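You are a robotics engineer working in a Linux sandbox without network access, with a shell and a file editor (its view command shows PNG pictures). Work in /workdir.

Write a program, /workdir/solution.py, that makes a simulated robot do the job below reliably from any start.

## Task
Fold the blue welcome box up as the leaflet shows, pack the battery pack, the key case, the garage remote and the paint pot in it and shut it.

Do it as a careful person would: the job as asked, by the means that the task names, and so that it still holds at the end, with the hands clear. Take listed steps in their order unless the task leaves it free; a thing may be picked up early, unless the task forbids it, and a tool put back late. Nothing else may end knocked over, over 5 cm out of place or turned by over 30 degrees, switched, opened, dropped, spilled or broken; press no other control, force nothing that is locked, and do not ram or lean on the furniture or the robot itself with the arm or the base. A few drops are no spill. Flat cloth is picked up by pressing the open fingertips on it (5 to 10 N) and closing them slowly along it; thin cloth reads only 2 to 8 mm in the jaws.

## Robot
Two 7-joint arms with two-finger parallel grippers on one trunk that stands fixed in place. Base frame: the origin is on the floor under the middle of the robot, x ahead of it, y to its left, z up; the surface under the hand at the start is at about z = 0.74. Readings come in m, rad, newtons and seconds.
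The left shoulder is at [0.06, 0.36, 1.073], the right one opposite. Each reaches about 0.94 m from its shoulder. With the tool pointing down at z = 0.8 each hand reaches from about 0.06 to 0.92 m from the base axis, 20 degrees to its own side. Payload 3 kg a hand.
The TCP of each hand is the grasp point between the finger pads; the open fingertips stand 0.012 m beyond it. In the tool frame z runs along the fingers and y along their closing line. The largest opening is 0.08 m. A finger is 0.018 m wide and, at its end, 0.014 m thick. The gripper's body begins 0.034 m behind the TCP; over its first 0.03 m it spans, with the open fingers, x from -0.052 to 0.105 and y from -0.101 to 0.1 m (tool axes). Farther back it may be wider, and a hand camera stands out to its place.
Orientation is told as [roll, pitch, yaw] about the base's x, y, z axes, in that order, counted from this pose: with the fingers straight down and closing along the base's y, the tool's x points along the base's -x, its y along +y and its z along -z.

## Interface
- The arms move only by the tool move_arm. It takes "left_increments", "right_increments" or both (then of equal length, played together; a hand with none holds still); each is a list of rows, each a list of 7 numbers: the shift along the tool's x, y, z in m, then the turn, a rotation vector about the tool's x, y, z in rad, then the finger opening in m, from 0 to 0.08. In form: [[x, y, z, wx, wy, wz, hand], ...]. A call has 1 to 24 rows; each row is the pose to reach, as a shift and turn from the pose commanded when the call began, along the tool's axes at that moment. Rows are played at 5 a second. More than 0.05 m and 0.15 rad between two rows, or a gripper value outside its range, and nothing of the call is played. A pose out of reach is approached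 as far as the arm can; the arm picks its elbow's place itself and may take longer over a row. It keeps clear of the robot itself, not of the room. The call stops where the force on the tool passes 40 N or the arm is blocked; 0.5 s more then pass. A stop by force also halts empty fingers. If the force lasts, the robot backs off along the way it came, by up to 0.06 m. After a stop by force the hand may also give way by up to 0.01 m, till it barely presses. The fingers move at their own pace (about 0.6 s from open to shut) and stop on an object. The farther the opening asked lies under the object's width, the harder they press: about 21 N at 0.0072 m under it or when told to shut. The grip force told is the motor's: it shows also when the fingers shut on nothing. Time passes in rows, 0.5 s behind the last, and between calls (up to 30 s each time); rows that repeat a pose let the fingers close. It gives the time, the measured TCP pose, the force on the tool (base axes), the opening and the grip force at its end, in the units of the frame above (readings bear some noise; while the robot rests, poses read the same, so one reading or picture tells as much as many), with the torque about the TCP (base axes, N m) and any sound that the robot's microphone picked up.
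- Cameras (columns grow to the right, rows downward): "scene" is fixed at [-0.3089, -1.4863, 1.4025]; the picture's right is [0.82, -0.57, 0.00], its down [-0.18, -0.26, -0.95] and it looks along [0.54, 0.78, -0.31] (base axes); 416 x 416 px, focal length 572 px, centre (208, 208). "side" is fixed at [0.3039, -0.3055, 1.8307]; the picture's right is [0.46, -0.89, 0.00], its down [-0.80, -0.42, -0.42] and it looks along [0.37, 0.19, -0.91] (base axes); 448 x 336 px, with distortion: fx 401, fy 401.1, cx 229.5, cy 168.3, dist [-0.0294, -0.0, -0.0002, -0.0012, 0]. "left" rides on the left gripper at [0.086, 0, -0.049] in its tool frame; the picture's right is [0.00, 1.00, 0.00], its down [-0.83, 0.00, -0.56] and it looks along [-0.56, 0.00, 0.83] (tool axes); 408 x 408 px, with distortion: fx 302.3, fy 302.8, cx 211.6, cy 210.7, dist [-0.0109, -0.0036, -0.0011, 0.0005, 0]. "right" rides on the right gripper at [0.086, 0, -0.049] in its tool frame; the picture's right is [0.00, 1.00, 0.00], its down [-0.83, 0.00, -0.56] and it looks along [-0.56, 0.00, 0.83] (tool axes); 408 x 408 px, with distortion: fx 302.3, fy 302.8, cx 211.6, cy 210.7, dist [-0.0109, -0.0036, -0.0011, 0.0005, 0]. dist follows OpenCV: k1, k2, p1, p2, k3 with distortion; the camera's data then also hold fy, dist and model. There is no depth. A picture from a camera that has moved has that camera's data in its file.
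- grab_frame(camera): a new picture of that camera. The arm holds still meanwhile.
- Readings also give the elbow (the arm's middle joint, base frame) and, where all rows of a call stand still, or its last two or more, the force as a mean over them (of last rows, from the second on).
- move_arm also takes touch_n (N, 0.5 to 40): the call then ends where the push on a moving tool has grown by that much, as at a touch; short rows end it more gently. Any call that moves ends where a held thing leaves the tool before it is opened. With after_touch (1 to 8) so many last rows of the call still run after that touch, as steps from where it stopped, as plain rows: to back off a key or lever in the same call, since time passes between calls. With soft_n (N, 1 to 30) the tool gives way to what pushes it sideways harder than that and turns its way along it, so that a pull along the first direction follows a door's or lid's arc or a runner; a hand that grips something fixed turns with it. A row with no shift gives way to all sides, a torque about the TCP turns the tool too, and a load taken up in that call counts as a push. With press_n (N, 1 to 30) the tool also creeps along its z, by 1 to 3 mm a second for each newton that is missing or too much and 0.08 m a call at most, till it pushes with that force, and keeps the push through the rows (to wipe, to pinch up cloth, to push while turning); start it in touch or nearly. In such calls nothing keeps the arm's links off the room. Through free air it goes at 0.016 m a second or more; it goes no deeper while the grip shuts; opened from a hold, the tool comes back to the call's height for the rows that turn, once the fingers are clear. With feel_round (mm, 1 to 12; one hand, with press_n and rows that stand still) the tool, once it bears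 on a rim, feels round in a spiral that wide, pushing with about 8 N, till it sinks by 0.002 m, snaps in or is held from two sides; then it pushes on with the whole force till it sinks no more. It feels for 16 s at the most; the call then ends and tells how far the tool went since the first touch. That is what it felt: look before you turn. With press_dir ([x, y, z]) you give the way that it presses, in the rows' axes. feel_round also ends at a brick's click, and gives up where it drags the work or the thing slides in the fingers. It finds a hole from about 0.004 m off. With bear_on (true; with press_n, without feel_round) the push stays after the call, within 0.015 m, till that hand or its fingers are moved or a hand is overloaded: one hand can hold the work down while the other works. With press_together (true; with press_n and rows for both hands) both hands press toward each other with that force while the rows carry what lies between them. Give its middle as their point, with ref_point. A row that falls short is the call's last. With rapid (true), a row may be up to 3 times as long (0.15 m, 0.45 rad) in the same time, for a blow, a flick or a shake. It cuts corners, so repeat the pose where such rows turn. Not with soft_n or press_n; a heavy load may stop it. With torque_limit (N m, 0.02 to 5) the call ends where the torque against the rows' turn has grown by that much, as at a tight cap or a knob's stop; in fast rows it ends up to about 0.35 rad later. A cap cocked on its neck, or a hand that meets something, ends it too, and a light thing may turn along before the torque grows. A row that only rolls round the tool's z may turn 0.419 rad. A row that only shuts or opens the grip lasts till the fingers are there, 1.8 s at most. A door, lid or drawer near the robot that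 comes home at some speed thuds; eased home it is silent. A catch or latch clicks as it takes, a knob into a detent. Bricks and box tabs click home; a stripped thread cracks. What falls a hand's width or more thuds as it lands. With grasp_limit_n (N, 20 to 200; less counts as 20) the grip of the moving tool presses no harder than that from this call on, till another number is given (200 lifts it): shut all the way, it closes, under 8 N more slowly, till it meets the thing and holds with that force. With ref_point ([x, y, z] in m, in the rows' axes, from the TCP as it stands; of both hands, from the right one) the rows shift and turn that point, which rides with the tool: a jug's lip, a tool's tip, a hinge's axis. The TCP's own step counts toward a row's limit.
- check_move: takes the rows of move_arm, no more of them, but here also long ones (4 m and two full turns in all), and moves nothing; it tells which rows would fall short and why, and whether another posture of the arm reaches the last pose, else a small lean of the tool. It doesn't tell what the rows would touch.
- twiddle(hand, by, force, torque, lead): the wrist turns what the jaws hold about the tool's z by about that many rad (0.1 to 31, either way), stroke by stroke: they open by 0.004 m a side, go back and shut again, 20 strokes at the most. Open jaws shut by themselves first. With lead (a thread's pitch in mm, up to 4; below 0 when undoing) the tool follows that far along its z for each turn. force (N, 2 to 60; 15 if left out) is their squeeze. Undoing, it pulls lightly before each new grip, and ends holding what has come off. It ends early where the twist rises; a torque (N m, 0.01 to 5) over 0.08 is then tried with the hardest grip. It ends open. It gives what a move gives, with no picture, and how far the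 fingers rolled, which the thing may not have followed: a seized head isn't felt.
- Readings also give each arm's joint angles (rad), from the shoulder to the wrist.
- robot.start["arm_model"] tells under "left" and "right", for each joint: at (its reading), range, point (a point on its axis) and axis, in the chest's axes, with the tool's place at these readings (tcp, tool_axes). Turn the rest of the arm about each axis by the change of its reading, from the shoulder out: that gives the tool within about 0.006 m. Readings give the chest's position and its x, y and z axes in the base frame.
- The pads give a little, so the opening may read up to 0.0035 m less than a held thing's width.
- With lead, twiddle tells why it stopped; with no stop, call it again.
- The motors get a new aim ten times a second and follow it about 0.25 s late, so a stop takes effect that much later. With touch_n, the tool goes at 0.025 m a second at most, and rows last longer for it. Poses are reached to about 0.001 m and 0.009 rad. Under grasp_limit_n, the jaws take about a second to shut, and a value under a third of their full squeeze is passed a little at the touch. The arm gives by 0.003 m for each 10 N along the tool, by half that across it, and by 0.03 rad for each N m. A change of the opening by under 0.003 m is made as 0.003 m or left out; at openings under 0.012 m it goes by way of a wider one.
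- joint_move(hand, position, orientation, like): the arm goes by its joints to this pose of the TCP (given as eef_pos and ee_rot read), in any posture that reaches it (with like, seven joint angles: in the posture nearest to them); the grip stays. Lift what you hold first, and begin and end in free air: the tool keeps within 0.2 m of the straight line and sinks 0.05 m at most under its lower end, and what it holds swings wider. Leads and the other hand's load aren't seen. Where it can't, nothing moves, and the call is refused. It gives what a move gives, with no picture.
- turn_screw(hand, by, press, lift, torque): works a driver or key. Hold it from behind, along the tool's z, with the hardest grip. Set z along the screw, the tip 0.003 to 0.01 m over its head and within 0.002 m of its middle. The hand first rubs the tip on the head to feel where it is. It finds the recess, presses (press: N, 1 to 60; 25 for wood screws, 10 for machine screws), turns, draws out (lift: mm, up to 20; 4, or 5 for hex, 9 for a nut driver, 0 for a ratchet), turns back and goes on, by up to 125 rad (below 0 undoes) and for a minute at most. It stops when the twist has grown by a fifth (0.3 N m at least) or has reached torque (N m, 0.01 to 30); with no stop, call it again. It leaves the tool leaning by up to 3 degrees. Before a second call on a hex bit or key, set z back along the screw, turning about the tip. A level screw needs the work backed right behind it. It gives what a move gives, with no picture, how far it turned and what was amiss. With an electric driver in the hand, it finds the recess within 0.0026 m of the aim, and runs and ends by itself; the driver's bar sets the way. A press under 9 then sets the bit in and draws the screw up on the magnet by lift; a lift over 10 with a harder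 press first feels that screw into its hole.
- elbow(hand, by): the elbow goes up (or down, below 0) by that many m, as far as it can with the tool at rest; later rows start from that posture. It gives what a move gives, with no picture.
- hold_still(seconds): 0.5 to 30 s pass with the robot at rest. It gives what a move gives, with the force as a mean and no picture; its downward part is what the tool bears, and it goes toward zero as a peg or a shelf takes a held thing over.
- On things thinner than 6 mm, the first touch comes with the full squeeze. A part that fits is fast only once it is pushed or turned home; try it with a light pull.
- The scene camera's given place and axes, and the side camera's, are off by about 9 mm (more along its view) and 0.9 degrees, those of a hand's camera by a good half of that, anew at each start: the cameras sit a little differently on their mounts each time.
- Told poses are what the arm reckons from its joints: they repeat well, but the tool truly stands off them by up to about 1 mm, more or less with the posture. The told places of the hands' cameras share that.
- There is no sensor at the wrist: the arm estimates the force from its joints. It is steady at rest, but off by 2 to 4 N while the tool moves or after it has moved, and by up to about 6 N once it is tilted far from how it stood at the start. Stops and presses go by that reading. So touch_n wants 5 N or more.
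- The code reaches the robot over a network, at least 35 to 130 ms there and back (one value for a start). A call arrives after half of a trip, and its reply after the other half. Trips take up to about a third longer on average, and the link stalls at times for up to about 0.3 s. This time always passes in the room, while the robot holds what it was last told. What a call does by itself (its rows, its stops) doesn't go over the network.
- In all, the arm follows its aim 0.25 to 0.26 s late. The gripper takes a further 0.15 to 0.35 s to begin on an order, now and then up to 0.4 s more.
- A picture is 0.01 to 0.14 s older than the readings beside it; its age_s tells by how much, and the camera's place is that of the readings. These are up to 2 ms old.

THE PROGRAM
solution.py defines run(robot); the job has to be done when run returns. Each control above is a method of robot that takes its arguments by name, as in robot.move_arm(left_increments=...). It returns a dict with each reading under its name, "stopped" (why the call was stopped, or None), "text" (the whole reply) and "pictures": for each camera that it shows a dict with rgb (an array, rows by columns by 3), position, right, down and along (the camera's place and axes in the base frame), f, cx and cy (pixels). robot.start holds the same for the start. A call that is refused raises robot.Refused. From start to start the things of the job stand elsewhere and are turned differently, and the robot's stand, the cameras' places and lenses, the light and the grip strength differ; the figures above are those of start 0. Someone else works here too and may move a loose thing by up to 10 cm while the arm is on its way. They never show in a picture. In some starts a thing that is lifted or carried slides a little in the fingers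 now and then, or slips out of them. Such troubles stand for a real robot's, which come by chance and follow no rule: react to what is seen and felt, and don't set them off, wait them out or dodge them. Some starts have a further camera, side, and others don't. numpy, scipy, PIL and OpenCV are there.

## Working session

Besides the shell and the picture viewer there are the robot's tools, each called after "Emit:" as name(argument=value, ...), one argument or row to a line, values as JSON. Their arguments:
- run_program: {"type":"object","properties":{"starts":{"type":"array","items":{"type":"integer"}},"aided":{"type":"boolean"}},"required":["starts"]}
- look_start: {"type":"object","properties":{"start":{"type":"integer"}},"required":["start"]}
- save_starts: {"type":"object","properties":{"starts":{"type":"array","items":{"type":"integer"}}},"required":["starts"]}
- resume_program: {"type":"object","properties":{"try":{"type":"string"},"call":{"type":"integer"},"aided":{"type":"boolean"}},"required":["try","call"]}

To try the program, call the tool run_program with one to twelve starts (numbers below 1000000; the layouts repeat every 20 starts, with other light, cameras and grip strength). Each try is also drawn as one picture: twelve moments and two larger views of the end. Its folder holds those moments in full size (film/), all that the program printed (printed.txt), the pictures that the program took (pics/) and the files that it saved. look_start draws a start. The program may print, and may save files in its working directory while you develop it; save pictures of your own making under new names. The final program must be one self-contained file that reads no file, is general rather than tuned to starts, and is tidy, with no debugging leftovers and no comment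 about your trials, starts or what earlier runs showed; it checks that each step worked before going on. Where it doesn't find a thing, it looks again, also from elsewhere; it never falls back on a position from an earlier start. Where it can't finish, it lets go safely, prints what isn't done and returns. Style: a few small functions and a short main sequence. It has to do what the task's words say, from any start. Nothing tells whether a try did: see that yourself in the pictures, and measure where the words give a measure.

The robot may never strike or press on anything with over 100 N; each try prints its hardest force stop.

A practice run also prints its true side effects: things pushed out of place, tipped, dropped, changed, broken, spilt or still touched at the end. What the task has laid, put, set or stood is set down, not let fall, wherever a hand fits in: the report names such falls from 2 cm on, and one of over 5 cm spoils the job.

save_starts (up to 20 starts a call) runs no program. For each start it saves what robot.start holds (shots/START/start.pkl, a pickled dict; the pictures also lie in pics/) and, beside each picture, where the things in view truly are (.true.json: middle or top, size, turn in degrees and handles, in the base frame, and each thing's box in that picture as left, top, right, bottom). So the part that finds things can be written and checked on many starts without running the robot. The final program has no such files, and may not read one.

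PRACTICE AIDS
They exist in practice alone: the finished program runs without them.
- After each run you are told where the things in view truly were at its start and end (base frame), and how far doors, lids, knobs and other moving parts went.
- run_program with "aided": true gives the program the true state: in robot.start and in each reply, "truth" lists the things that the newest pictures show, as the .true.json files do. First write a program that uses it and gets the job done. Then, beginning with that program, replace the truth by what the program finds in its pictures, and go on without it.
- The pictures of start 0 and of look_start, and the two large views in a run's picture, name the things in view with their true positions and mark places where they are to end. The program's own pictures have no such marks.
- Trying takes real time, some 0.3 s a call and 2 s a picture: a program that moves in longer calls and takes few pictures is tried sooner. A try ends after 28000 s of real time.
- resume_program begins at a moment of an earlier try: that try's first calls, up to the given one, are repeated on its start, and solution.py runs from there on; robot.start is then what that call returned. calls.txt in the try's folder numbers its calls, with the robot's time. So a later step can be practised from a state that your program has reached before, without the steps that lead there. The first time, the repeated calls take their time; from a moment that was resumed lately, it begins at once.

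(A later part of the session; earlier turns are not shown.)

View /workdir/tmp/all_side.png

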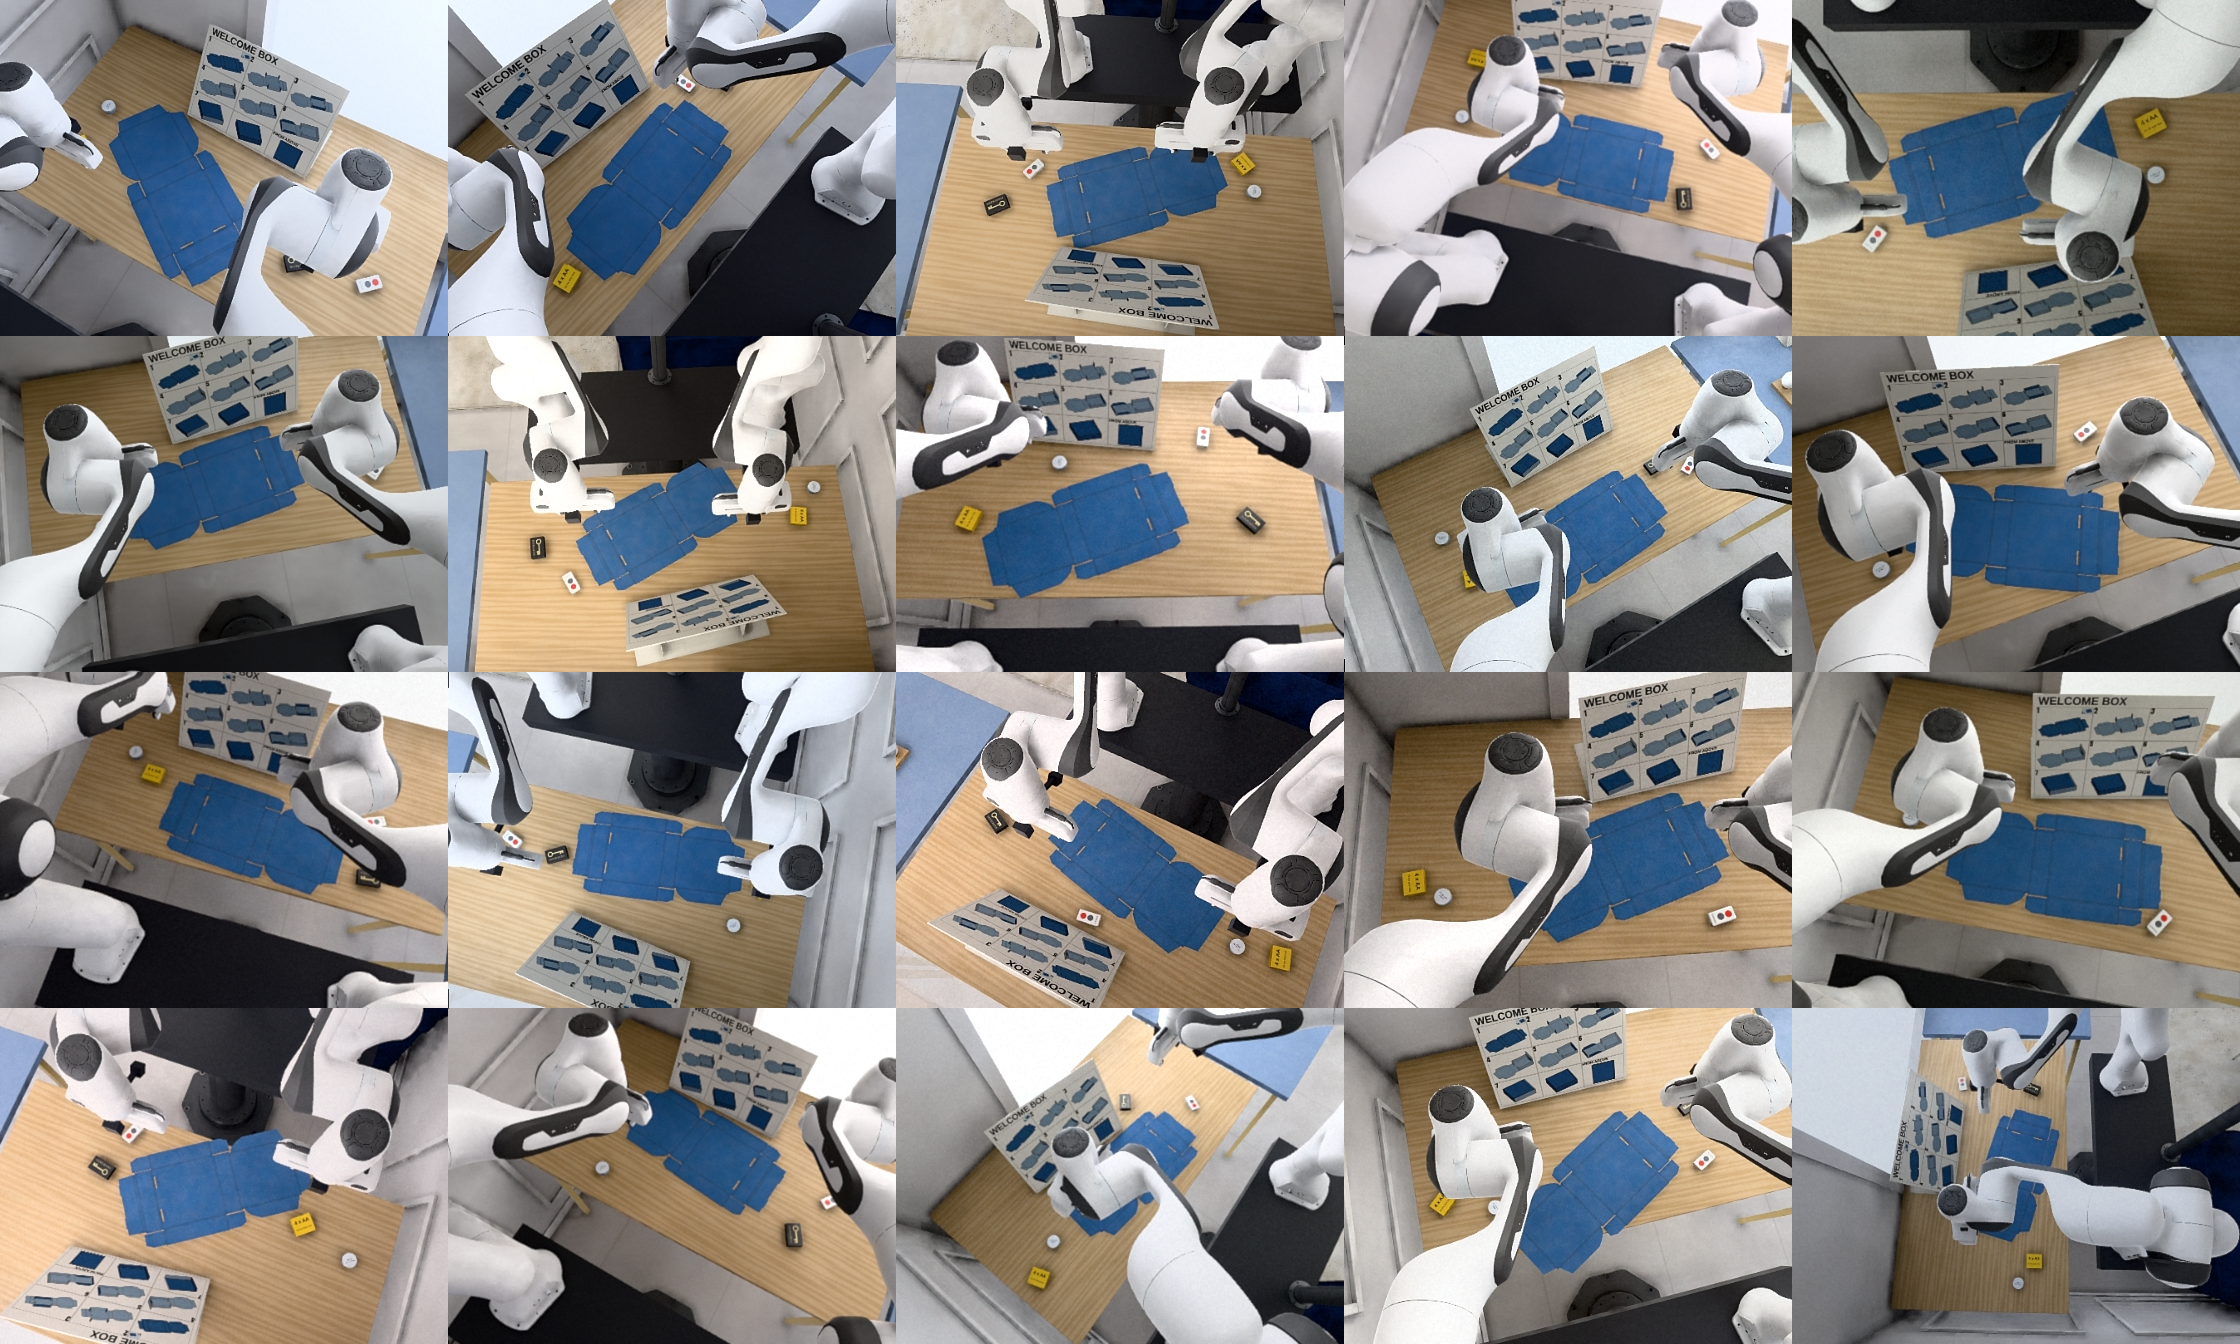

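View /workdir/tmp/all_scene.png

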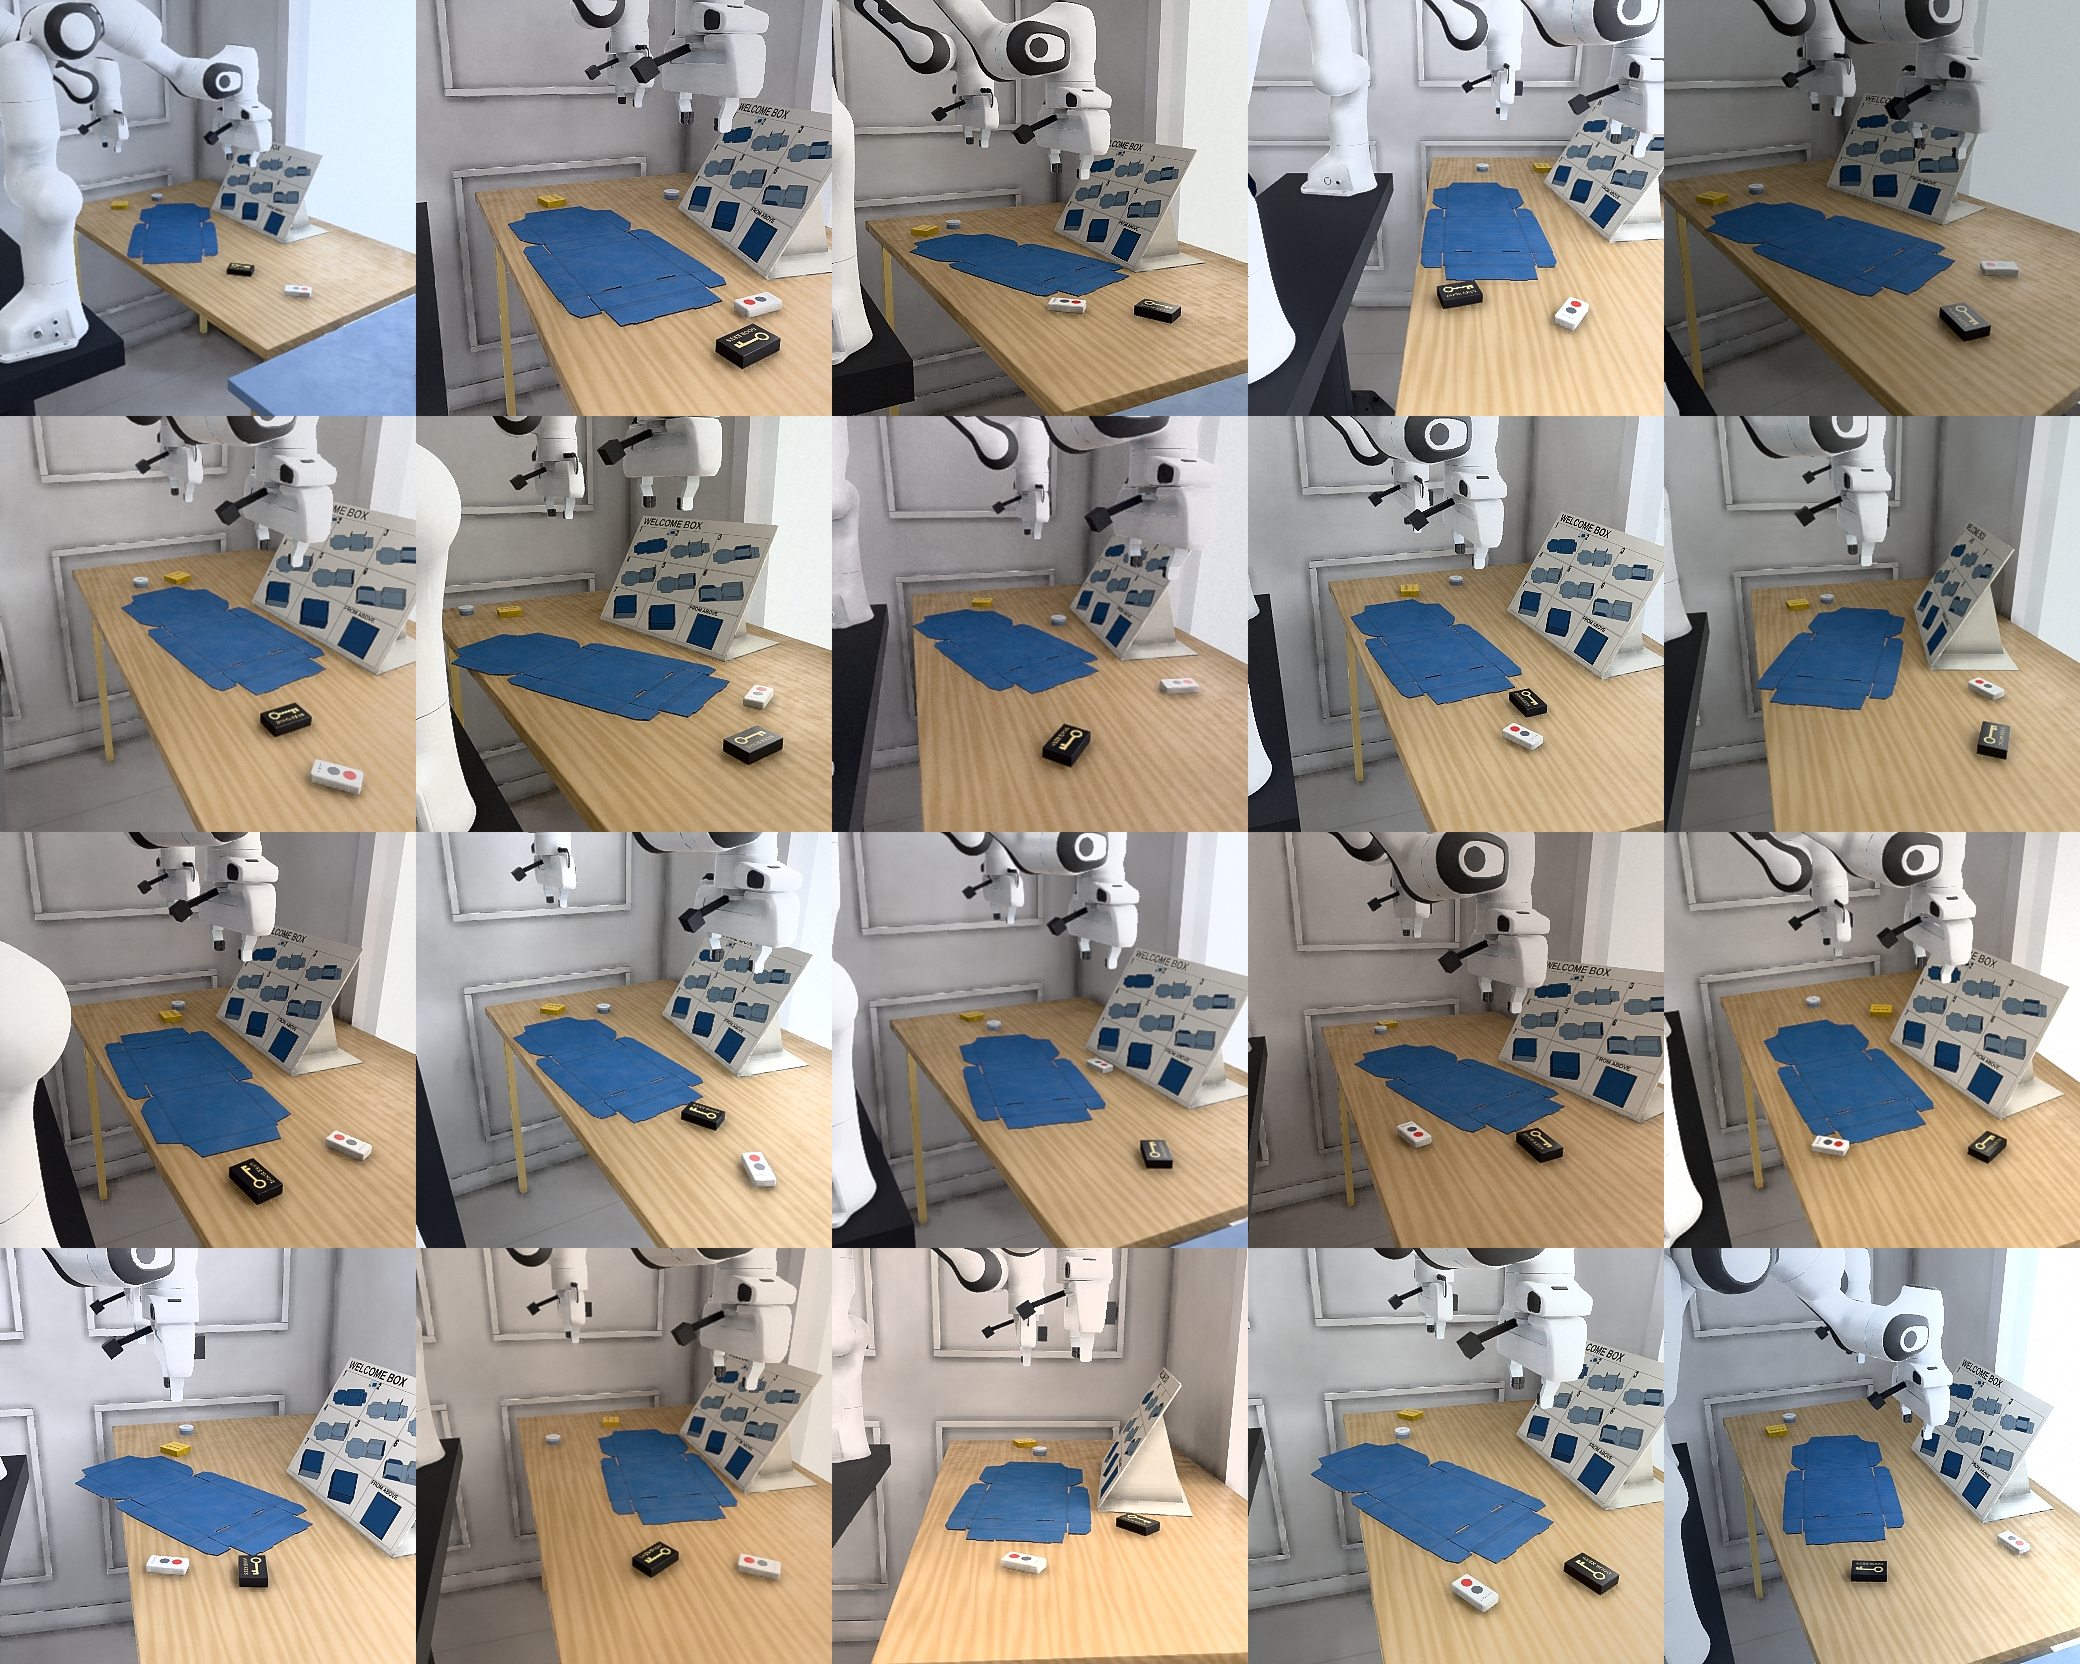

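```bash
cd /workdir; cat > dev/geom.py <<'E'
import json,glob,pickle,numpy as np
from collections import defaultdict
from scipy.optimize import least_squares
obs=[]
init=[]
for s in range(20):
    th={}
    for f in glob.glob(f'shots/{s}/pics/*.true.json'):
        for t in json.load(open(f))['things']:
            th[t['name']]=t
    b=th['blue welcome box']; init+= [b['centre'][0],b['centre'][1],np.radians(b['yaw'])]
    obs.append((s,'box',b['centre'][:2])); obs.append((s,'inside',th['blue welcome box inside']['top'][:2]))
    for n,t in th.items():
        if 'pivot' in t:
            n=n.split('box ')[1]
            obs.append((s,n+' pivot',t['pivot'][:2])); obs.append((s,n+' centre',t['centre'][:2]))
            for h in t.get('handles',[]): obs.append((s,n+' handle',h[:2]))
names=sorted({o[1] for o in obs})
init=np.array(init)
def res(x):
    P=x[:60].reshape(20,3);L=x[60:].reshape(-1,2)
    r=[]
    for s,n,p in obs:
        c,sn=np.cos(P[s,2]),np.sin(P[s,2]);l=L[names.index(n)]
        r+=[P[s,0]+c*l[0]-sn*l[1]-p[0],P[s,1]+sn*l[0]+c*l[1]-p[1]]
    r+=list(100*(L[names.index('front wall pivot')]+L[names.index('back wall pivot')])); r.append(100*(L[names.index('lid flap pivot')][0]))
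    return r
x=least_squares(res,np.r_[init,np.zeros(2*len(names))+0.01]).x
print(np.abs(res(x)).max())
for n,l in zip(names,x[60:].reshape(-1,2)): print(n,(l*1000).round(1))
P=x[:60].reshape(20,3); print(np.c_[P[:,:2].round(4),np.degrees(P[:,2]).round(2)])
np.save('dev/true_poses.npy',P)
E
python3 dev/geom.py
```

```text
0.000743452182978277
back wall centre [  0.  120.8]
back wall pivot [-0.1 96.5]
box [0.1 0. ]
front wall centre [  -0.  -120.9]
front wall pivot [  0.1 -96.5]
inner wall centre [  -0. -175.]
inner wall handle [-1.000e-01 -1.906e+02]
inner wall pivot [ 1.000e-01 -1.514e+02]
inside [-0.1  1.7]
left back ear centre [-115.5  120.1]
left back ear handle [-105.7  140.8]
left back ear pivot [-116.5   93.1]
left front ear centre [-115.6 -122.4]
left front ear handle [-105.7 -145.1]
left front ear pivot [-116.1  -93.2]
left lid wing centre [-105.9  239.4]
left lid wing handle [-119.   250.5]
left lid wing pivot [-87.  236.4]
left side centre [-115.5   -0. ]
left side pivot [-91.6   0.2]
lid centre [  0.  236.3]
lid flap centre [1.000e-01 3.472e+02]
lid flap handle [1.000e-01 3.597e+02]
lid flap pivot [  0.  327.5]
lid pivot [1.000e-01 1.446e+02]
right back ear centre [115.4 120.2]
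right back ear handle [111.2 140.6]
right back ear pivot [116.3  93.1]
right front ear centre [ 115.7 -122.4]
right front ear handle [ 111.3 -145.2]
right front ear pivot [116.3 -93.2]
right lid wing centre [106.  239.5]
right lid wing handle [119.1 250.3]
right lid wing pivot [ 87.1 236.4]
right side centre [1.157e+02 1.000e-01]
right side pivot [91.4  0.1]
wall top centre [   0.  -148.3]
wall top pivot [-1.000e-01 -1.445e+02]
[[ 5.8240e-01 -3.4700e-02 -3.3640e+01]
 [ 4.6890e-01 -6.8000e-02  3.0200e+00]
 [ 5.3600e-01 -1.5620e-01  1.9260e+01]
 [ 4.3530e-01  1.9900e-02 -1.7000e-01]
 [ 5.4300e-01 -1.0540e-01  1.6010e+01]
 [ 6.3750e-01 -4.1900e-02  9.8200e+00]
 [ 4.5760e-01 -9.3800e-02  2.6960e+01]
 [ 4.5890e-01 -1.0200e-02  1.9330e+01]
 [ 5.1040e-01 -5.3200e-02  5.1000e+00]
 [ 4.6550e-01  6.5100e-02 -2.4570e+01]
 [ 4.4910e-01  1.3180e-01  1.7615e+02]
 [ 5.5450e-01  1.9800e-02  5.4700e+00]
 [ 5.2240e-01 -1.0360e-01 -1.1700e+01]
 [ 6.0310e-01 -1.3470e-01  1.7790e+01]
 [ 4.9100e-01 -1.0030e-01  2.1200e+00]
 [ 5.6670e-01  8.1100e-02  3.3300e+01]
 [ 6.5400e-01  4.8700e-02 -7.6100e+00]
 [ 5.4270e-01 -1.0670e-01 -7.8100e+00]
 [ 5.6410e-01 -5.1500e-02  3.0650e+01]
 [ 4.9120e-01  1.9000e-02 -1.5430e+01]]
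```

```bash
cd /workdir; cat > dev/lib0.py <<'E'
import numpy as np, cv2, pickle, time, os
from scipy.spatial.transform import Rotation as Rot

DOWN = np.diag([-1.0, 1.0, -1.0])
def rot(axis, deg):
    a = np.array(axis, float)
    return Rot.from_rotvec(a / np.linalg.norm(a) * np.radians(deg)).as_matrix()
X, Y, Z = np.eye(3)
CAM_P = np.array([0.086, 0, -0.049]); CAM_A = np.array([-0.5618, 0, 0.8273])

class Rig:
    def __init__(s, robot):
        s.robot = robot; s.last = robot.start; s.cmd = {}
        for h in ('left', 'right'):
            s.sync(h); 
        s.gap = {h: min(0.08, max(0, s.last[h + '_finger_gap'])) for h in ('left', 'right')}
    def meas(s, h):
        return np.array(s.last[h + '_eef_pos']), Rot.from_euler('xyz', s.last[h + '_ee_rot']).as_matrix() @ DOWN
    def sync(s, h):
        s.cmd[h] = s.meas(h)
    def play(s, paths, **kw):
        n = len(next(iter(paths.values())))
        for i in range(0, n, 24):
            args = {}
            for h, path in paths.items():
                p0, R0 = s.cmd[h]
                args[h + '_increments'] = [[*map(float, R0.T @ (p - p0)), *map(float, Rot.from_matrix(R0.T @ R).as_rotvec()), float(g)] for p, R, g in path[i:i + 24]]
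            s.last = s.robot.move_arm(**args, **kw)
            for h, path in paths.items():
                p, R, g = path[i:i + 24][-1]
                s.cmd[h] = (p, R); s.gap[h] = g
            if s.last['stopped']:
                print('STOPPED', s.last['stopped'])
                for h in paths: s.sync(h)
                return False
        return True
    def go(s, step=0.04, turn=0.13, hold=0, opts={}, **tg):
        n = 1
        for h, (p, R, g) in tg.items():
            p0, R0 = s.cmd[h]
            n = max(n, int(np.ceil(np.linalg.norm(np.array(p) - p0) / step)), int(np.ceil(Rot.from_matrix(R0.T @ R).magnitude() / turn)))
        paths = {}
        for h, (p, R, g) in tg.items():
            p0, R0 = s.cmd[h]; w = Rot.from_matrix(R0.T @ R).as_rotvec()
            g = s.gap[h] if g is None else g
            paths[h] = [(p0 + (np.array(p) - p0) * min(1, k / n), R0 @ Rot.from_rotvec(w * min(1, k / n)).as_matrix(), g) for k in range(1, n + 1 + hold)]
        return s.play(paths, **opts)
    def show(s, tag, h):
        p, R = s.meas(h)
        print(tag, h, 't', s.last['clock'], 'pos', p.round(4), 'err', ((p - s.cmd[h][0]) * 1000).round(1), 'rerr', np.degrees(Rot.from_matrix(R @ s.cmd[h][1].T).as_rotvec()).round(1), 'F', s.last[h + '_force'], 'gap', s.last[h + '_finger_gap'])
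E
cat > dev/e1.py <<'E'
def run(robot):
    print(os.getcwd(), [a for a in dir(robot) if not a.startswith('_')])
    r = Rig(robot)
    def cam(h, target, R, d):
        p = np.array(target) - R @ CAM_A * d - R @ CAM_P
        r.go(**{h: (p, R, 0.08)}); r.show('cam', h)
        print(list(r.last['pictures']))
        return robot.grab_frame(camera=h)
    r.go(right=([0.5, -0.45, 1.05], DOWN, 0.08))
    print(r.last['text']); print(list(r.last))
    R = rot(Z, -3) @ rot(Y, -28) @ DOWN
    c = np.array([0.83, -0.009, 0.873]); up = np.array([0.47, 0, 0.88])
    g = cam('left', c, R, 0.36)
    print(g['text']); print(list(g)); print(g.get('truth'))
    for v in (0.07, -0.01, -0.08):
        for u in (0.13, 0, -0.13):
            cam('left', c + up * (v + 0.03) + rot(Z, -3) @ Y * u, R, 0.15)
    R = rot(Y, 34.2) @ DOWN
    cam('left', [0.5, 0.1, 0.74], R, 0.48)
    B = rot(Z, -15.43)
    for x, y in ((0, 0.25), (0, 0.1), (0, -0.1)):
        cam('left', np.array([0.4912, 0.019, 0.74]) + B @ [x + 0.03, y, 0], B @ R, 0.28)
    for x, y in ((-0.07, -0.13), (0.07, -0.13), (0.08, 0.12), (0.07, 0.3)):
        cam('left', np.array([0.4912, 0.019, 0.74]) + B @ [x + 0.02, y, 0], B @ R, 0.14)
E
cat dev/lib0.py dev/e1.py > solution.py
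```

```text
(no output)
```

Emit:
run_program(
  starts=[19],
  aided=true,
)

```text
start 19: the program ran to its end; ended at 39 s after 37 calls; force stops 0; side effects: none; picture: runs/002_start19/film.png
truly, at the start (base frame, m): blue welcome box middle [0.491, 0.019, 0.741], turned -15.0 degrees; battery pack middle [0.43, 0.463, 0.748], turned 180.0 degrees; blue welcome box inside top [0.492, 0.021, 0.743], turned -15.0 degrees; key case middle [0.446, -0.292, 0.749], turned 157.0 degrees; garage remote middle [0.767, -0.312, 0.748], turned -168.0 degrees; paint pot middle [0.491, 0.548, 0.75], turned -8.0 degrees; blue welcome box right front ear middle [0.57, -0.13, 0.741], turned to -0.0 degrees (shut 90.0, open 0.0); blue welcome box right side middle [0.603, -0.012, 0.741], turned to 0.0 degrees (shut 90.0, open 0.0); blue welcome box lid flap middle [0.584, 0.354, 0.741], turned to 0.0 degrees (shut 90.0, open 0.0); blue welcome box front wall middle [0.459, -0.097, 0.741], turned to -0.0 degrees (shut 90.0, open 0.0); blue welcome box right lid wing middle [0.657, 0.222, 0.741], turned to 0.0 degrees (shut 90.0, open 0.0); blue welcome box wall top middle [0.452, -0.124, 0.741], turned to -0.0 degrees (shut 90.0, open 0.0); blue welcome box lid middle [0.554, 0.247, 0.741], turned to 0.0 degrees (shut 90.0, open 0.0); blue welcome box inner wall middle [0.445, -0.15, 0.741], turned to 0.0 degrees (shut 90.0, open 0.0); leaflet middle [0.856, -0.009, 0.873], turned -93.0 degrees; blue welcome box left lid wing middle [0.453, 0.278, 0.741], turned to 0.0 degrees (shut 90.0, open 0.0)
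truly, at the end (base frame, m): blue welcome box middle [0.491, 0.019, 0.741], turned -15.0 degrees; battery pack middle [0.43, 0.463, 0.748], turned 180.0 degrees; blue welcome box inside top [0.492, 0.021, 0.743], turned -15.0 degrees; key case middle [0.446, -0.292, 0.749], turned 157.0 degrees; garage remote middle [0.767, -0.312, 0.748], turned -168.0 degrees; paint pot middle [0.491, 0.548, 0.75], turned -8.0 degrees; blue welcome box lid flap middle [0.584, 0.354, 0.741], turned to 0.0 degrees (shut 90.0, open 0.0); blue welcome box right lid wing middle [0.657, 0.222, 0.741], turned to 0.0 degrees (shut 90.0, open 0.0); blue welcome box lid middle [0.554, 0.247, 0.741], turned to 0.0 degrees (shut 90.0, open 0.0); blue welcome box left lid wing middle [0.453, 0.278, 0.741], turned to 0.0 degrees (shut 90.0, open 0.0); blue welcome box right back ear middle [0.634, 0.104, 0.741], turned to 0.0 degrees (shut 90.0, open 0.0); blue welcome box back wall middle [0.523, 0.135, 0.741], turned to -0.0 degrees (shut 90.0, open 0.0); blue welcome box left back ear middle [0.412, 0.166, 0.741], turned to 0.0 degrees (shut 90.0, open 0.0); blue welcome box right side middle [0.603, -0.012, 0.741], turned to 0.0 degrees (shut 90.0, open 0.0); leaflet middle [0.856, -0.009, 0.873], turned -93.0 degrees; blue welcome box inner wall middle [0.445, -0.15, 0.741], turned to 0.0 degrees (shut 90.0, open 0.0)
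truly, parts that move: blue welcome box right front ear turns from 90 (shut) to 0 (open) degrees: -0 at the start, -0 to -0 on the way, -0 at the end; blue welcome box right side turns from 90 (shut) to 0 (open) degrees: 0 at the start, 0 to 0 on the way, 0 at the end; blue welcome box lid flap turns from 90 (shut) to 0 (open) degrees: 0 at the start, 0 to 0 on the way, 0 at the end; blue welcome box front wall turns from 90 (shut) to 0 (open) degrees: -0 at the start, -0 to -0 on the way, -0 at the end; blue welcome box right lid wing turns from 90 (shut) to 0 (open) degrees: 0 at the start, 0 to 0 on the way, 0 at the end; blue welcome box wall top turns from 90 (shut) to 0 (open) degrees: -0 at the start, -0 to -0 on the way, -0 at the end; blue welcome box lid turns from 90 (shut) to 0 (open) degrees: 0 at the start, 0 to 0 on the way, 0 at the end; blue welcome box inner wall turns from 90 (shut) to 0 (open) degrees: 0 at the start, 0 to 0 on the way, 0 at the end
 0.0], 'pivot': [0.638, 0.224, 0.741], 'now': 0.0, 'shut_open': [90.0, 0.0]}, {'name': 'blue welcome box inner wall', 'centre': [0.445, -0.15, 0.741], 'handles': [[0.44, -0.165, 0.741]], 'moves': 'turns', 'axis': [-0.96, 0.27, 0.0], 'pivot': [0.451, -0.127, 0.741], 'now': 0.0, 'shut_open': [90.0, 0.0]}, {'name': 'blue welcome box left side', 'centre': [0.38, 0.05, 0.741], 'moves': 'turns', 'axis': [0.27, 0.96, 0.0], 'pivot': [0.403, 0.043, 0.741], 'now': 0.0, 'shut_open': [90.0, 0.0]}]
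cam left t 6.7 pos [0.8502 0.1228 1.0283] err [0.1 0.2 0.2] rerr [ 0.   0.4 -0.1] F [-0.7, 0.1, -0.5] gap 0.08
[]
cam left t 8.2 pos [ 0.8428 -0.0061  1.027 ] err [-0.5  1.1 -1.1] rerr [0.2 0.3 0.2] F [0.1, 0.0, -0.9] gap 0.08
[]
cam left t 9.4 pos [ 0.8399 -0.0462  1.027 ] err [ 3.4 90.9 -1.1] rerr [0.  0.1 0. ] F [-0.4, 1.4, -2.2] gap 0.08
[]
cam left t 12.7 pos [0.8164 0.2125 0.9568] err [ 3.9 89.9 -0.9] rerr [0.1 0.2 0.1] F [-0.1, 1.1, -1.0] gap 0.08
[]
cam left t 15.0 pos [0.8096 0.0837 0.9569] err [ 3.9 90.9 -0.8] rerr [0.  0.2 0. ] F [-0.3, 0.2, -0.8] gap 0.08
[]
cam left t 16.6 pos [ 0.8023 -0.0457  0.9579] err [ 3.4 91.4  0.2] rerr [0.1 0.2 0.1] F [0.5, 0.4, -1.1] gap 0.08
[]
cam left t 18.8 pos [0.7834 0.2129 0.896 ] err [ 3.8 90.3 -0.1] rerr [-0.1 -0.  -0.1] F [-0.6, 0.7, -0.8] gap 0.08
[]
cam left t 20.4 pos [0.7762 0.0839 0.896 ] err [ 3.4 91.1 -0.1] rerr [ 0.1  0.2 -0. ] F [-0.1, 0.3, -0.9] gap 0.08
[]
cam left t 22.1 pos [ 0.7702 -0.0456  0.8959] err [ 4.2 91.5 -0.2] rerr [ 0.1  0.2 -0. ] F [-0.5, 0.3, 0.4] gap 0.08
[]
cam left t 25.1 pos [0.5474 0.1917 1.1315] err [ 3.6 91.7  0.4] rerr [-0.1 -0.1 -0.1] F [-0.6, -2.7, -1.0] gap 0.08
[]
cam left t 28.0 pos [0.6327 0.3312 0.9313] err [ 4.  90.8  0.2] rerr [ 0.2  0.1 -0.1] F [-1.3, -1.5, -2.8] gap 0.08
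[]
cam left t 29.6 pos [0.5929 0.1869 0.9312] err [ 4.1 91.1  0.1] rerr [ 0.4  0.  -0.1] F [0.1, -0.2, -1.9] gap 0.08
[]
cam left t 31.3 pos [ 0.539  -0.0059  0.9314] err [ 3.4 91.1  0.3] rerr [ 0.4  0.  -0.1] F [-0.3, -0.9, -2.3] gap 0.08
[]
cam left t 33.7 pos [ 0.4543 -0.0138  0.7902] err [ 3.8 90.8 -0.9] rerr [ 0.2  0.1 -0.1] F [0.2, -0.3, -2.0] gap 0.08
[]
cam left t 35.3 pos [ 0.5895 -0.0504  0.7915] err [ 4.1 91.5  0.4] rerr [ 0.1 -0.  -0. ] F [-1.2, -1.0, -1.8] gap 0.08
[]
cam left t 37.4 pos [0.6656 0.1866 0.7913] err [ 4.  90.1  0.2] rerr [-0.1  0.1 -0. ] F [-0.4, -1.6, -1.8] gap 0.08
[]
cam left t 39.1 pos [0.7038 0.3632 0.791 ] err [ 4.  90.6 -0.1] rerr [ 0.   0.1 -0.1] F [-0.4, -2.5, -2.0] gap 0.08
[]
```

```bash
cd /workdir; d=runs/002_start19; ls $d $d/pics $d/film | tr '\n' ' '; head -c 2500 $d/printed.txt; echo; head -c 2500 $d/calls.txt
```

```text
runs/002_start19: calls.txt film film.png pics printed.txt solution.py  runs/002_start19/film: 00_0s.png 01_7s.png 02_7s.png 03_13s.png 04_19s.png 05_19s.png 06_25s.png 07_25s.png 08_31s.png 09_37s.png 10_37s.png 11_39s.png  runs/002_start19/pics: 000_left.json 000_left.png 000_right.json 000_right.png 000_scene.json 000_scene.png 000_side.json 000_side.png 003_left.json 003_left.png 006_left.json 006_left.png 008_left.json 008_left.png 010_left.json 010_left.png 013_left.json 013_left.png 015_left.json 015_left.png 017_left.json 017_left.png 020_left.json 020_left.png 022_left.json 022_left.png 024_left.json 024_left.png 027_left.json 027_left.png 029_left.json 029_left.png 031_left.json 031_left.png 034_left.json 034_left.png 036_left.json 036_left.png 038_left.json 038_left.png 041_left.json 041_left.png 043_left.json 043_left.png /workdir/runs/002_start19 ['Refused', 'start']
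clock: 2.4
left_eef_pos: [0.6313, 0.2971, 1.0149]
left_ee_rot: [0.0, 0.0, 0.0]
left_force: [0.3, -0.9, -0.4]
left_torque: [0.13, 0.16, 0.08]
left_finger_gap: 0.08
left_gripper_force: 0.1
left_joint angles: [0.091, 0.136, 0.019, 2.046, -0.003, 0.96, 0.112]
left_elbow: [0.1841, 0.3472, 1.3747]
right_eef_pos: [0.4999, -0.4502, 1.0502]
right_ee_rot: [0.002, 0.0, 0.002]
right_force: [-0.1, -0.7, 0.3]
right_torque: [-0.22, -0.09, -0.01]
right_finger_gap: 0.08
right_gripper_force: 0.2
right_joint angles: [-0.014, -0.276, -0.183, 2.424, -0.056, 0.99, -0.159]
right_elbow: [0.0519, -0.3749, 1.3989]
right joints allow a turn about the tool's z of: [2.269, -4.189]
chest position: [0.0001, 0.0002, 1.073]
chest axes: [[1.0, -0.0001, -0.0001], [0.0001, 1.0, -0.0001], [0.0001, 0.0001, 1.0]]
['stopped', 'text', 'clock', 'left_eef_pos', 'left_ee_rot', 'left_force', 'left_torque', 'left_finger_gap', 'left_gripper_force', 'left_joint angles', 'left_elbow', 'right_eef_pos', 'right_ee_rot', 'right_force', 'right_torque', 'right_finger_gap', 'right_gripper_force', 'right_joint angles', 'right_elbow', "right joints allow a turn about the tool's z of", 'chest position', 'chest axes', 'truth', 'pictures']
cam left t 4.6 pos [0.6105 0.0025 1.0388] err [-0.3  0.   0.7] rerr [0.2 0.1 0.2] F [0.0, 0.8, -0.8] gap 0.08
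[]
taken
['stopped', 'text', 'taken', 'truth', 'pictures']
[{'name': 'blue welcome box', 'centre': [0.491, 0.019, 0.741], 'size': [0.183, 0.193, 0.003], 'yaw': -15.0, 'tilt': 0, 'foot_top_z': [0.74, 0.743]}, {'name': 'battery pack', 'centre': [0.43, 0.463, 0.748], 'size': [0.06, 0.053, 0.017], 'yaw': 180.0, 'tilt': 0, 'foot_top_z': [0.74, 0.757]}, {'name': 'blue welcome box inside', 'top': [0.492, 0.021, 0.743], 'size': [0.156, 0.156], 'yaw': -15.0}, {'name': 'key case', 'centre': [0.446, -0.292, 0.749], 'size': [0.07, 0.045, 0.018], 'yaw': 157.0, 'tilt': 0, 'foot_top_z': [0.74, 0.758]}, {'name': 'garage remote', 'centre': [0.767, -0.312, 0.748], 'size': [0.034, 0.066, 0.016], 'yaw': -168.0, 'tilt': 0, 'foot_top_z': [0.74, 0.756]}, {'name': 'paint pot', 'centre': [0.491, 0.548, 0.75], 'size': [0.042, 0.042, 0.02], 'yaw': -8.0, 'tilt': 0, 'foot_top_z': [0.74, 0.76]}, {'name': 'blue welcome box right side', 'centre': [0.603, -0.012, 0.741], 'moves': 'turns', 'axis': [-0.27, -0.96, 0.0], 'pivot': [0.579, -0.005, 0.741], 'now': 0.0, 'shut_open': [90.0, 0.0]}, {'name': 'blue welcome box right back ear', 'centre': [0.634, 0.104, 0.7
1 2.4 s move_arm
2 4.6 s move_arm
3 4.7 s grab_frame
4 6.7 s move_arm
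5 6.8 s grab_frame
6 8.2 s move_arm
7 8.3 s grab_frame
8 9.4 s move_arm
9 9.5 s grab_frame
10 12.7 s move_arm
11 12.8 s grab_frame
12 15.0 s move_arm
13 15.1 s grab_frame
14 16.6 s move_arm
15 16.8 s grab_frame
16 18.8 s move_arm
17 18.9 s grab_frame
18 20.4 s move_arm
19 20.5 s grab_frame
20 22.1 s move_arm
21 22.2 s grab_frame
22 25.1 s move_arm
23 25.2 s grab_frame
24 28.0 s move_arm
25 28.1 s grab_frame
26 29.6 s move_arm
27 29.6 s grab_frame
28 31.3 s move_arm
29 31.4 s grab_frame
30 33.7 s move_arm
31 33.8 s grab_frame
32 35.3 s move_arm
33 35.4 s grab_frame
34 37.4 s move_arm
35 37.5 s grab_frame
36 39.1 s move_arm
37 39.2 s grab_frame
```

```bash
cd /workdir; cat > dev/sheet.py <<'E'
import sys
from PIL import Image, ImageDraw
out,cols,scale=sys.argv[1],int(sys.argv[2]),float(sys.argv[3]); fs=sys.argv[4:]
ims=[Image.open(f).convert('RGB') for f in fs]
ims=[i.resize((int(i.width*scale),int(i.height*scale)),Image.LANCZOS) for i in ims]
w=max(i.width for i in ims);h=max(i.height for i in ims)
S=Image.new('RGB',(w*cols,h*((len(ims)+cols-1)//cols)))
for k,i in enumerate(ims):
    ImageDraw.Draw(i).text((3,3),'/'.join(fs[k].split('/')[-3::2]),fill=(255,0,0)); S.paste(i,(w*(k%cols),h*(k//cols)))
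S.save(out)
E
p=runs/002_start19/pics; python3 dev/sheet.py tmp/a.png 3 1.4 $p/{003,006,008,010,015,017,020,022,024}_left.png; python3 dev/sheet.py tmp/b.png 3 1.2 $p/{027,029,031,034,036,038}_left.png
```

```text
(no output)
```

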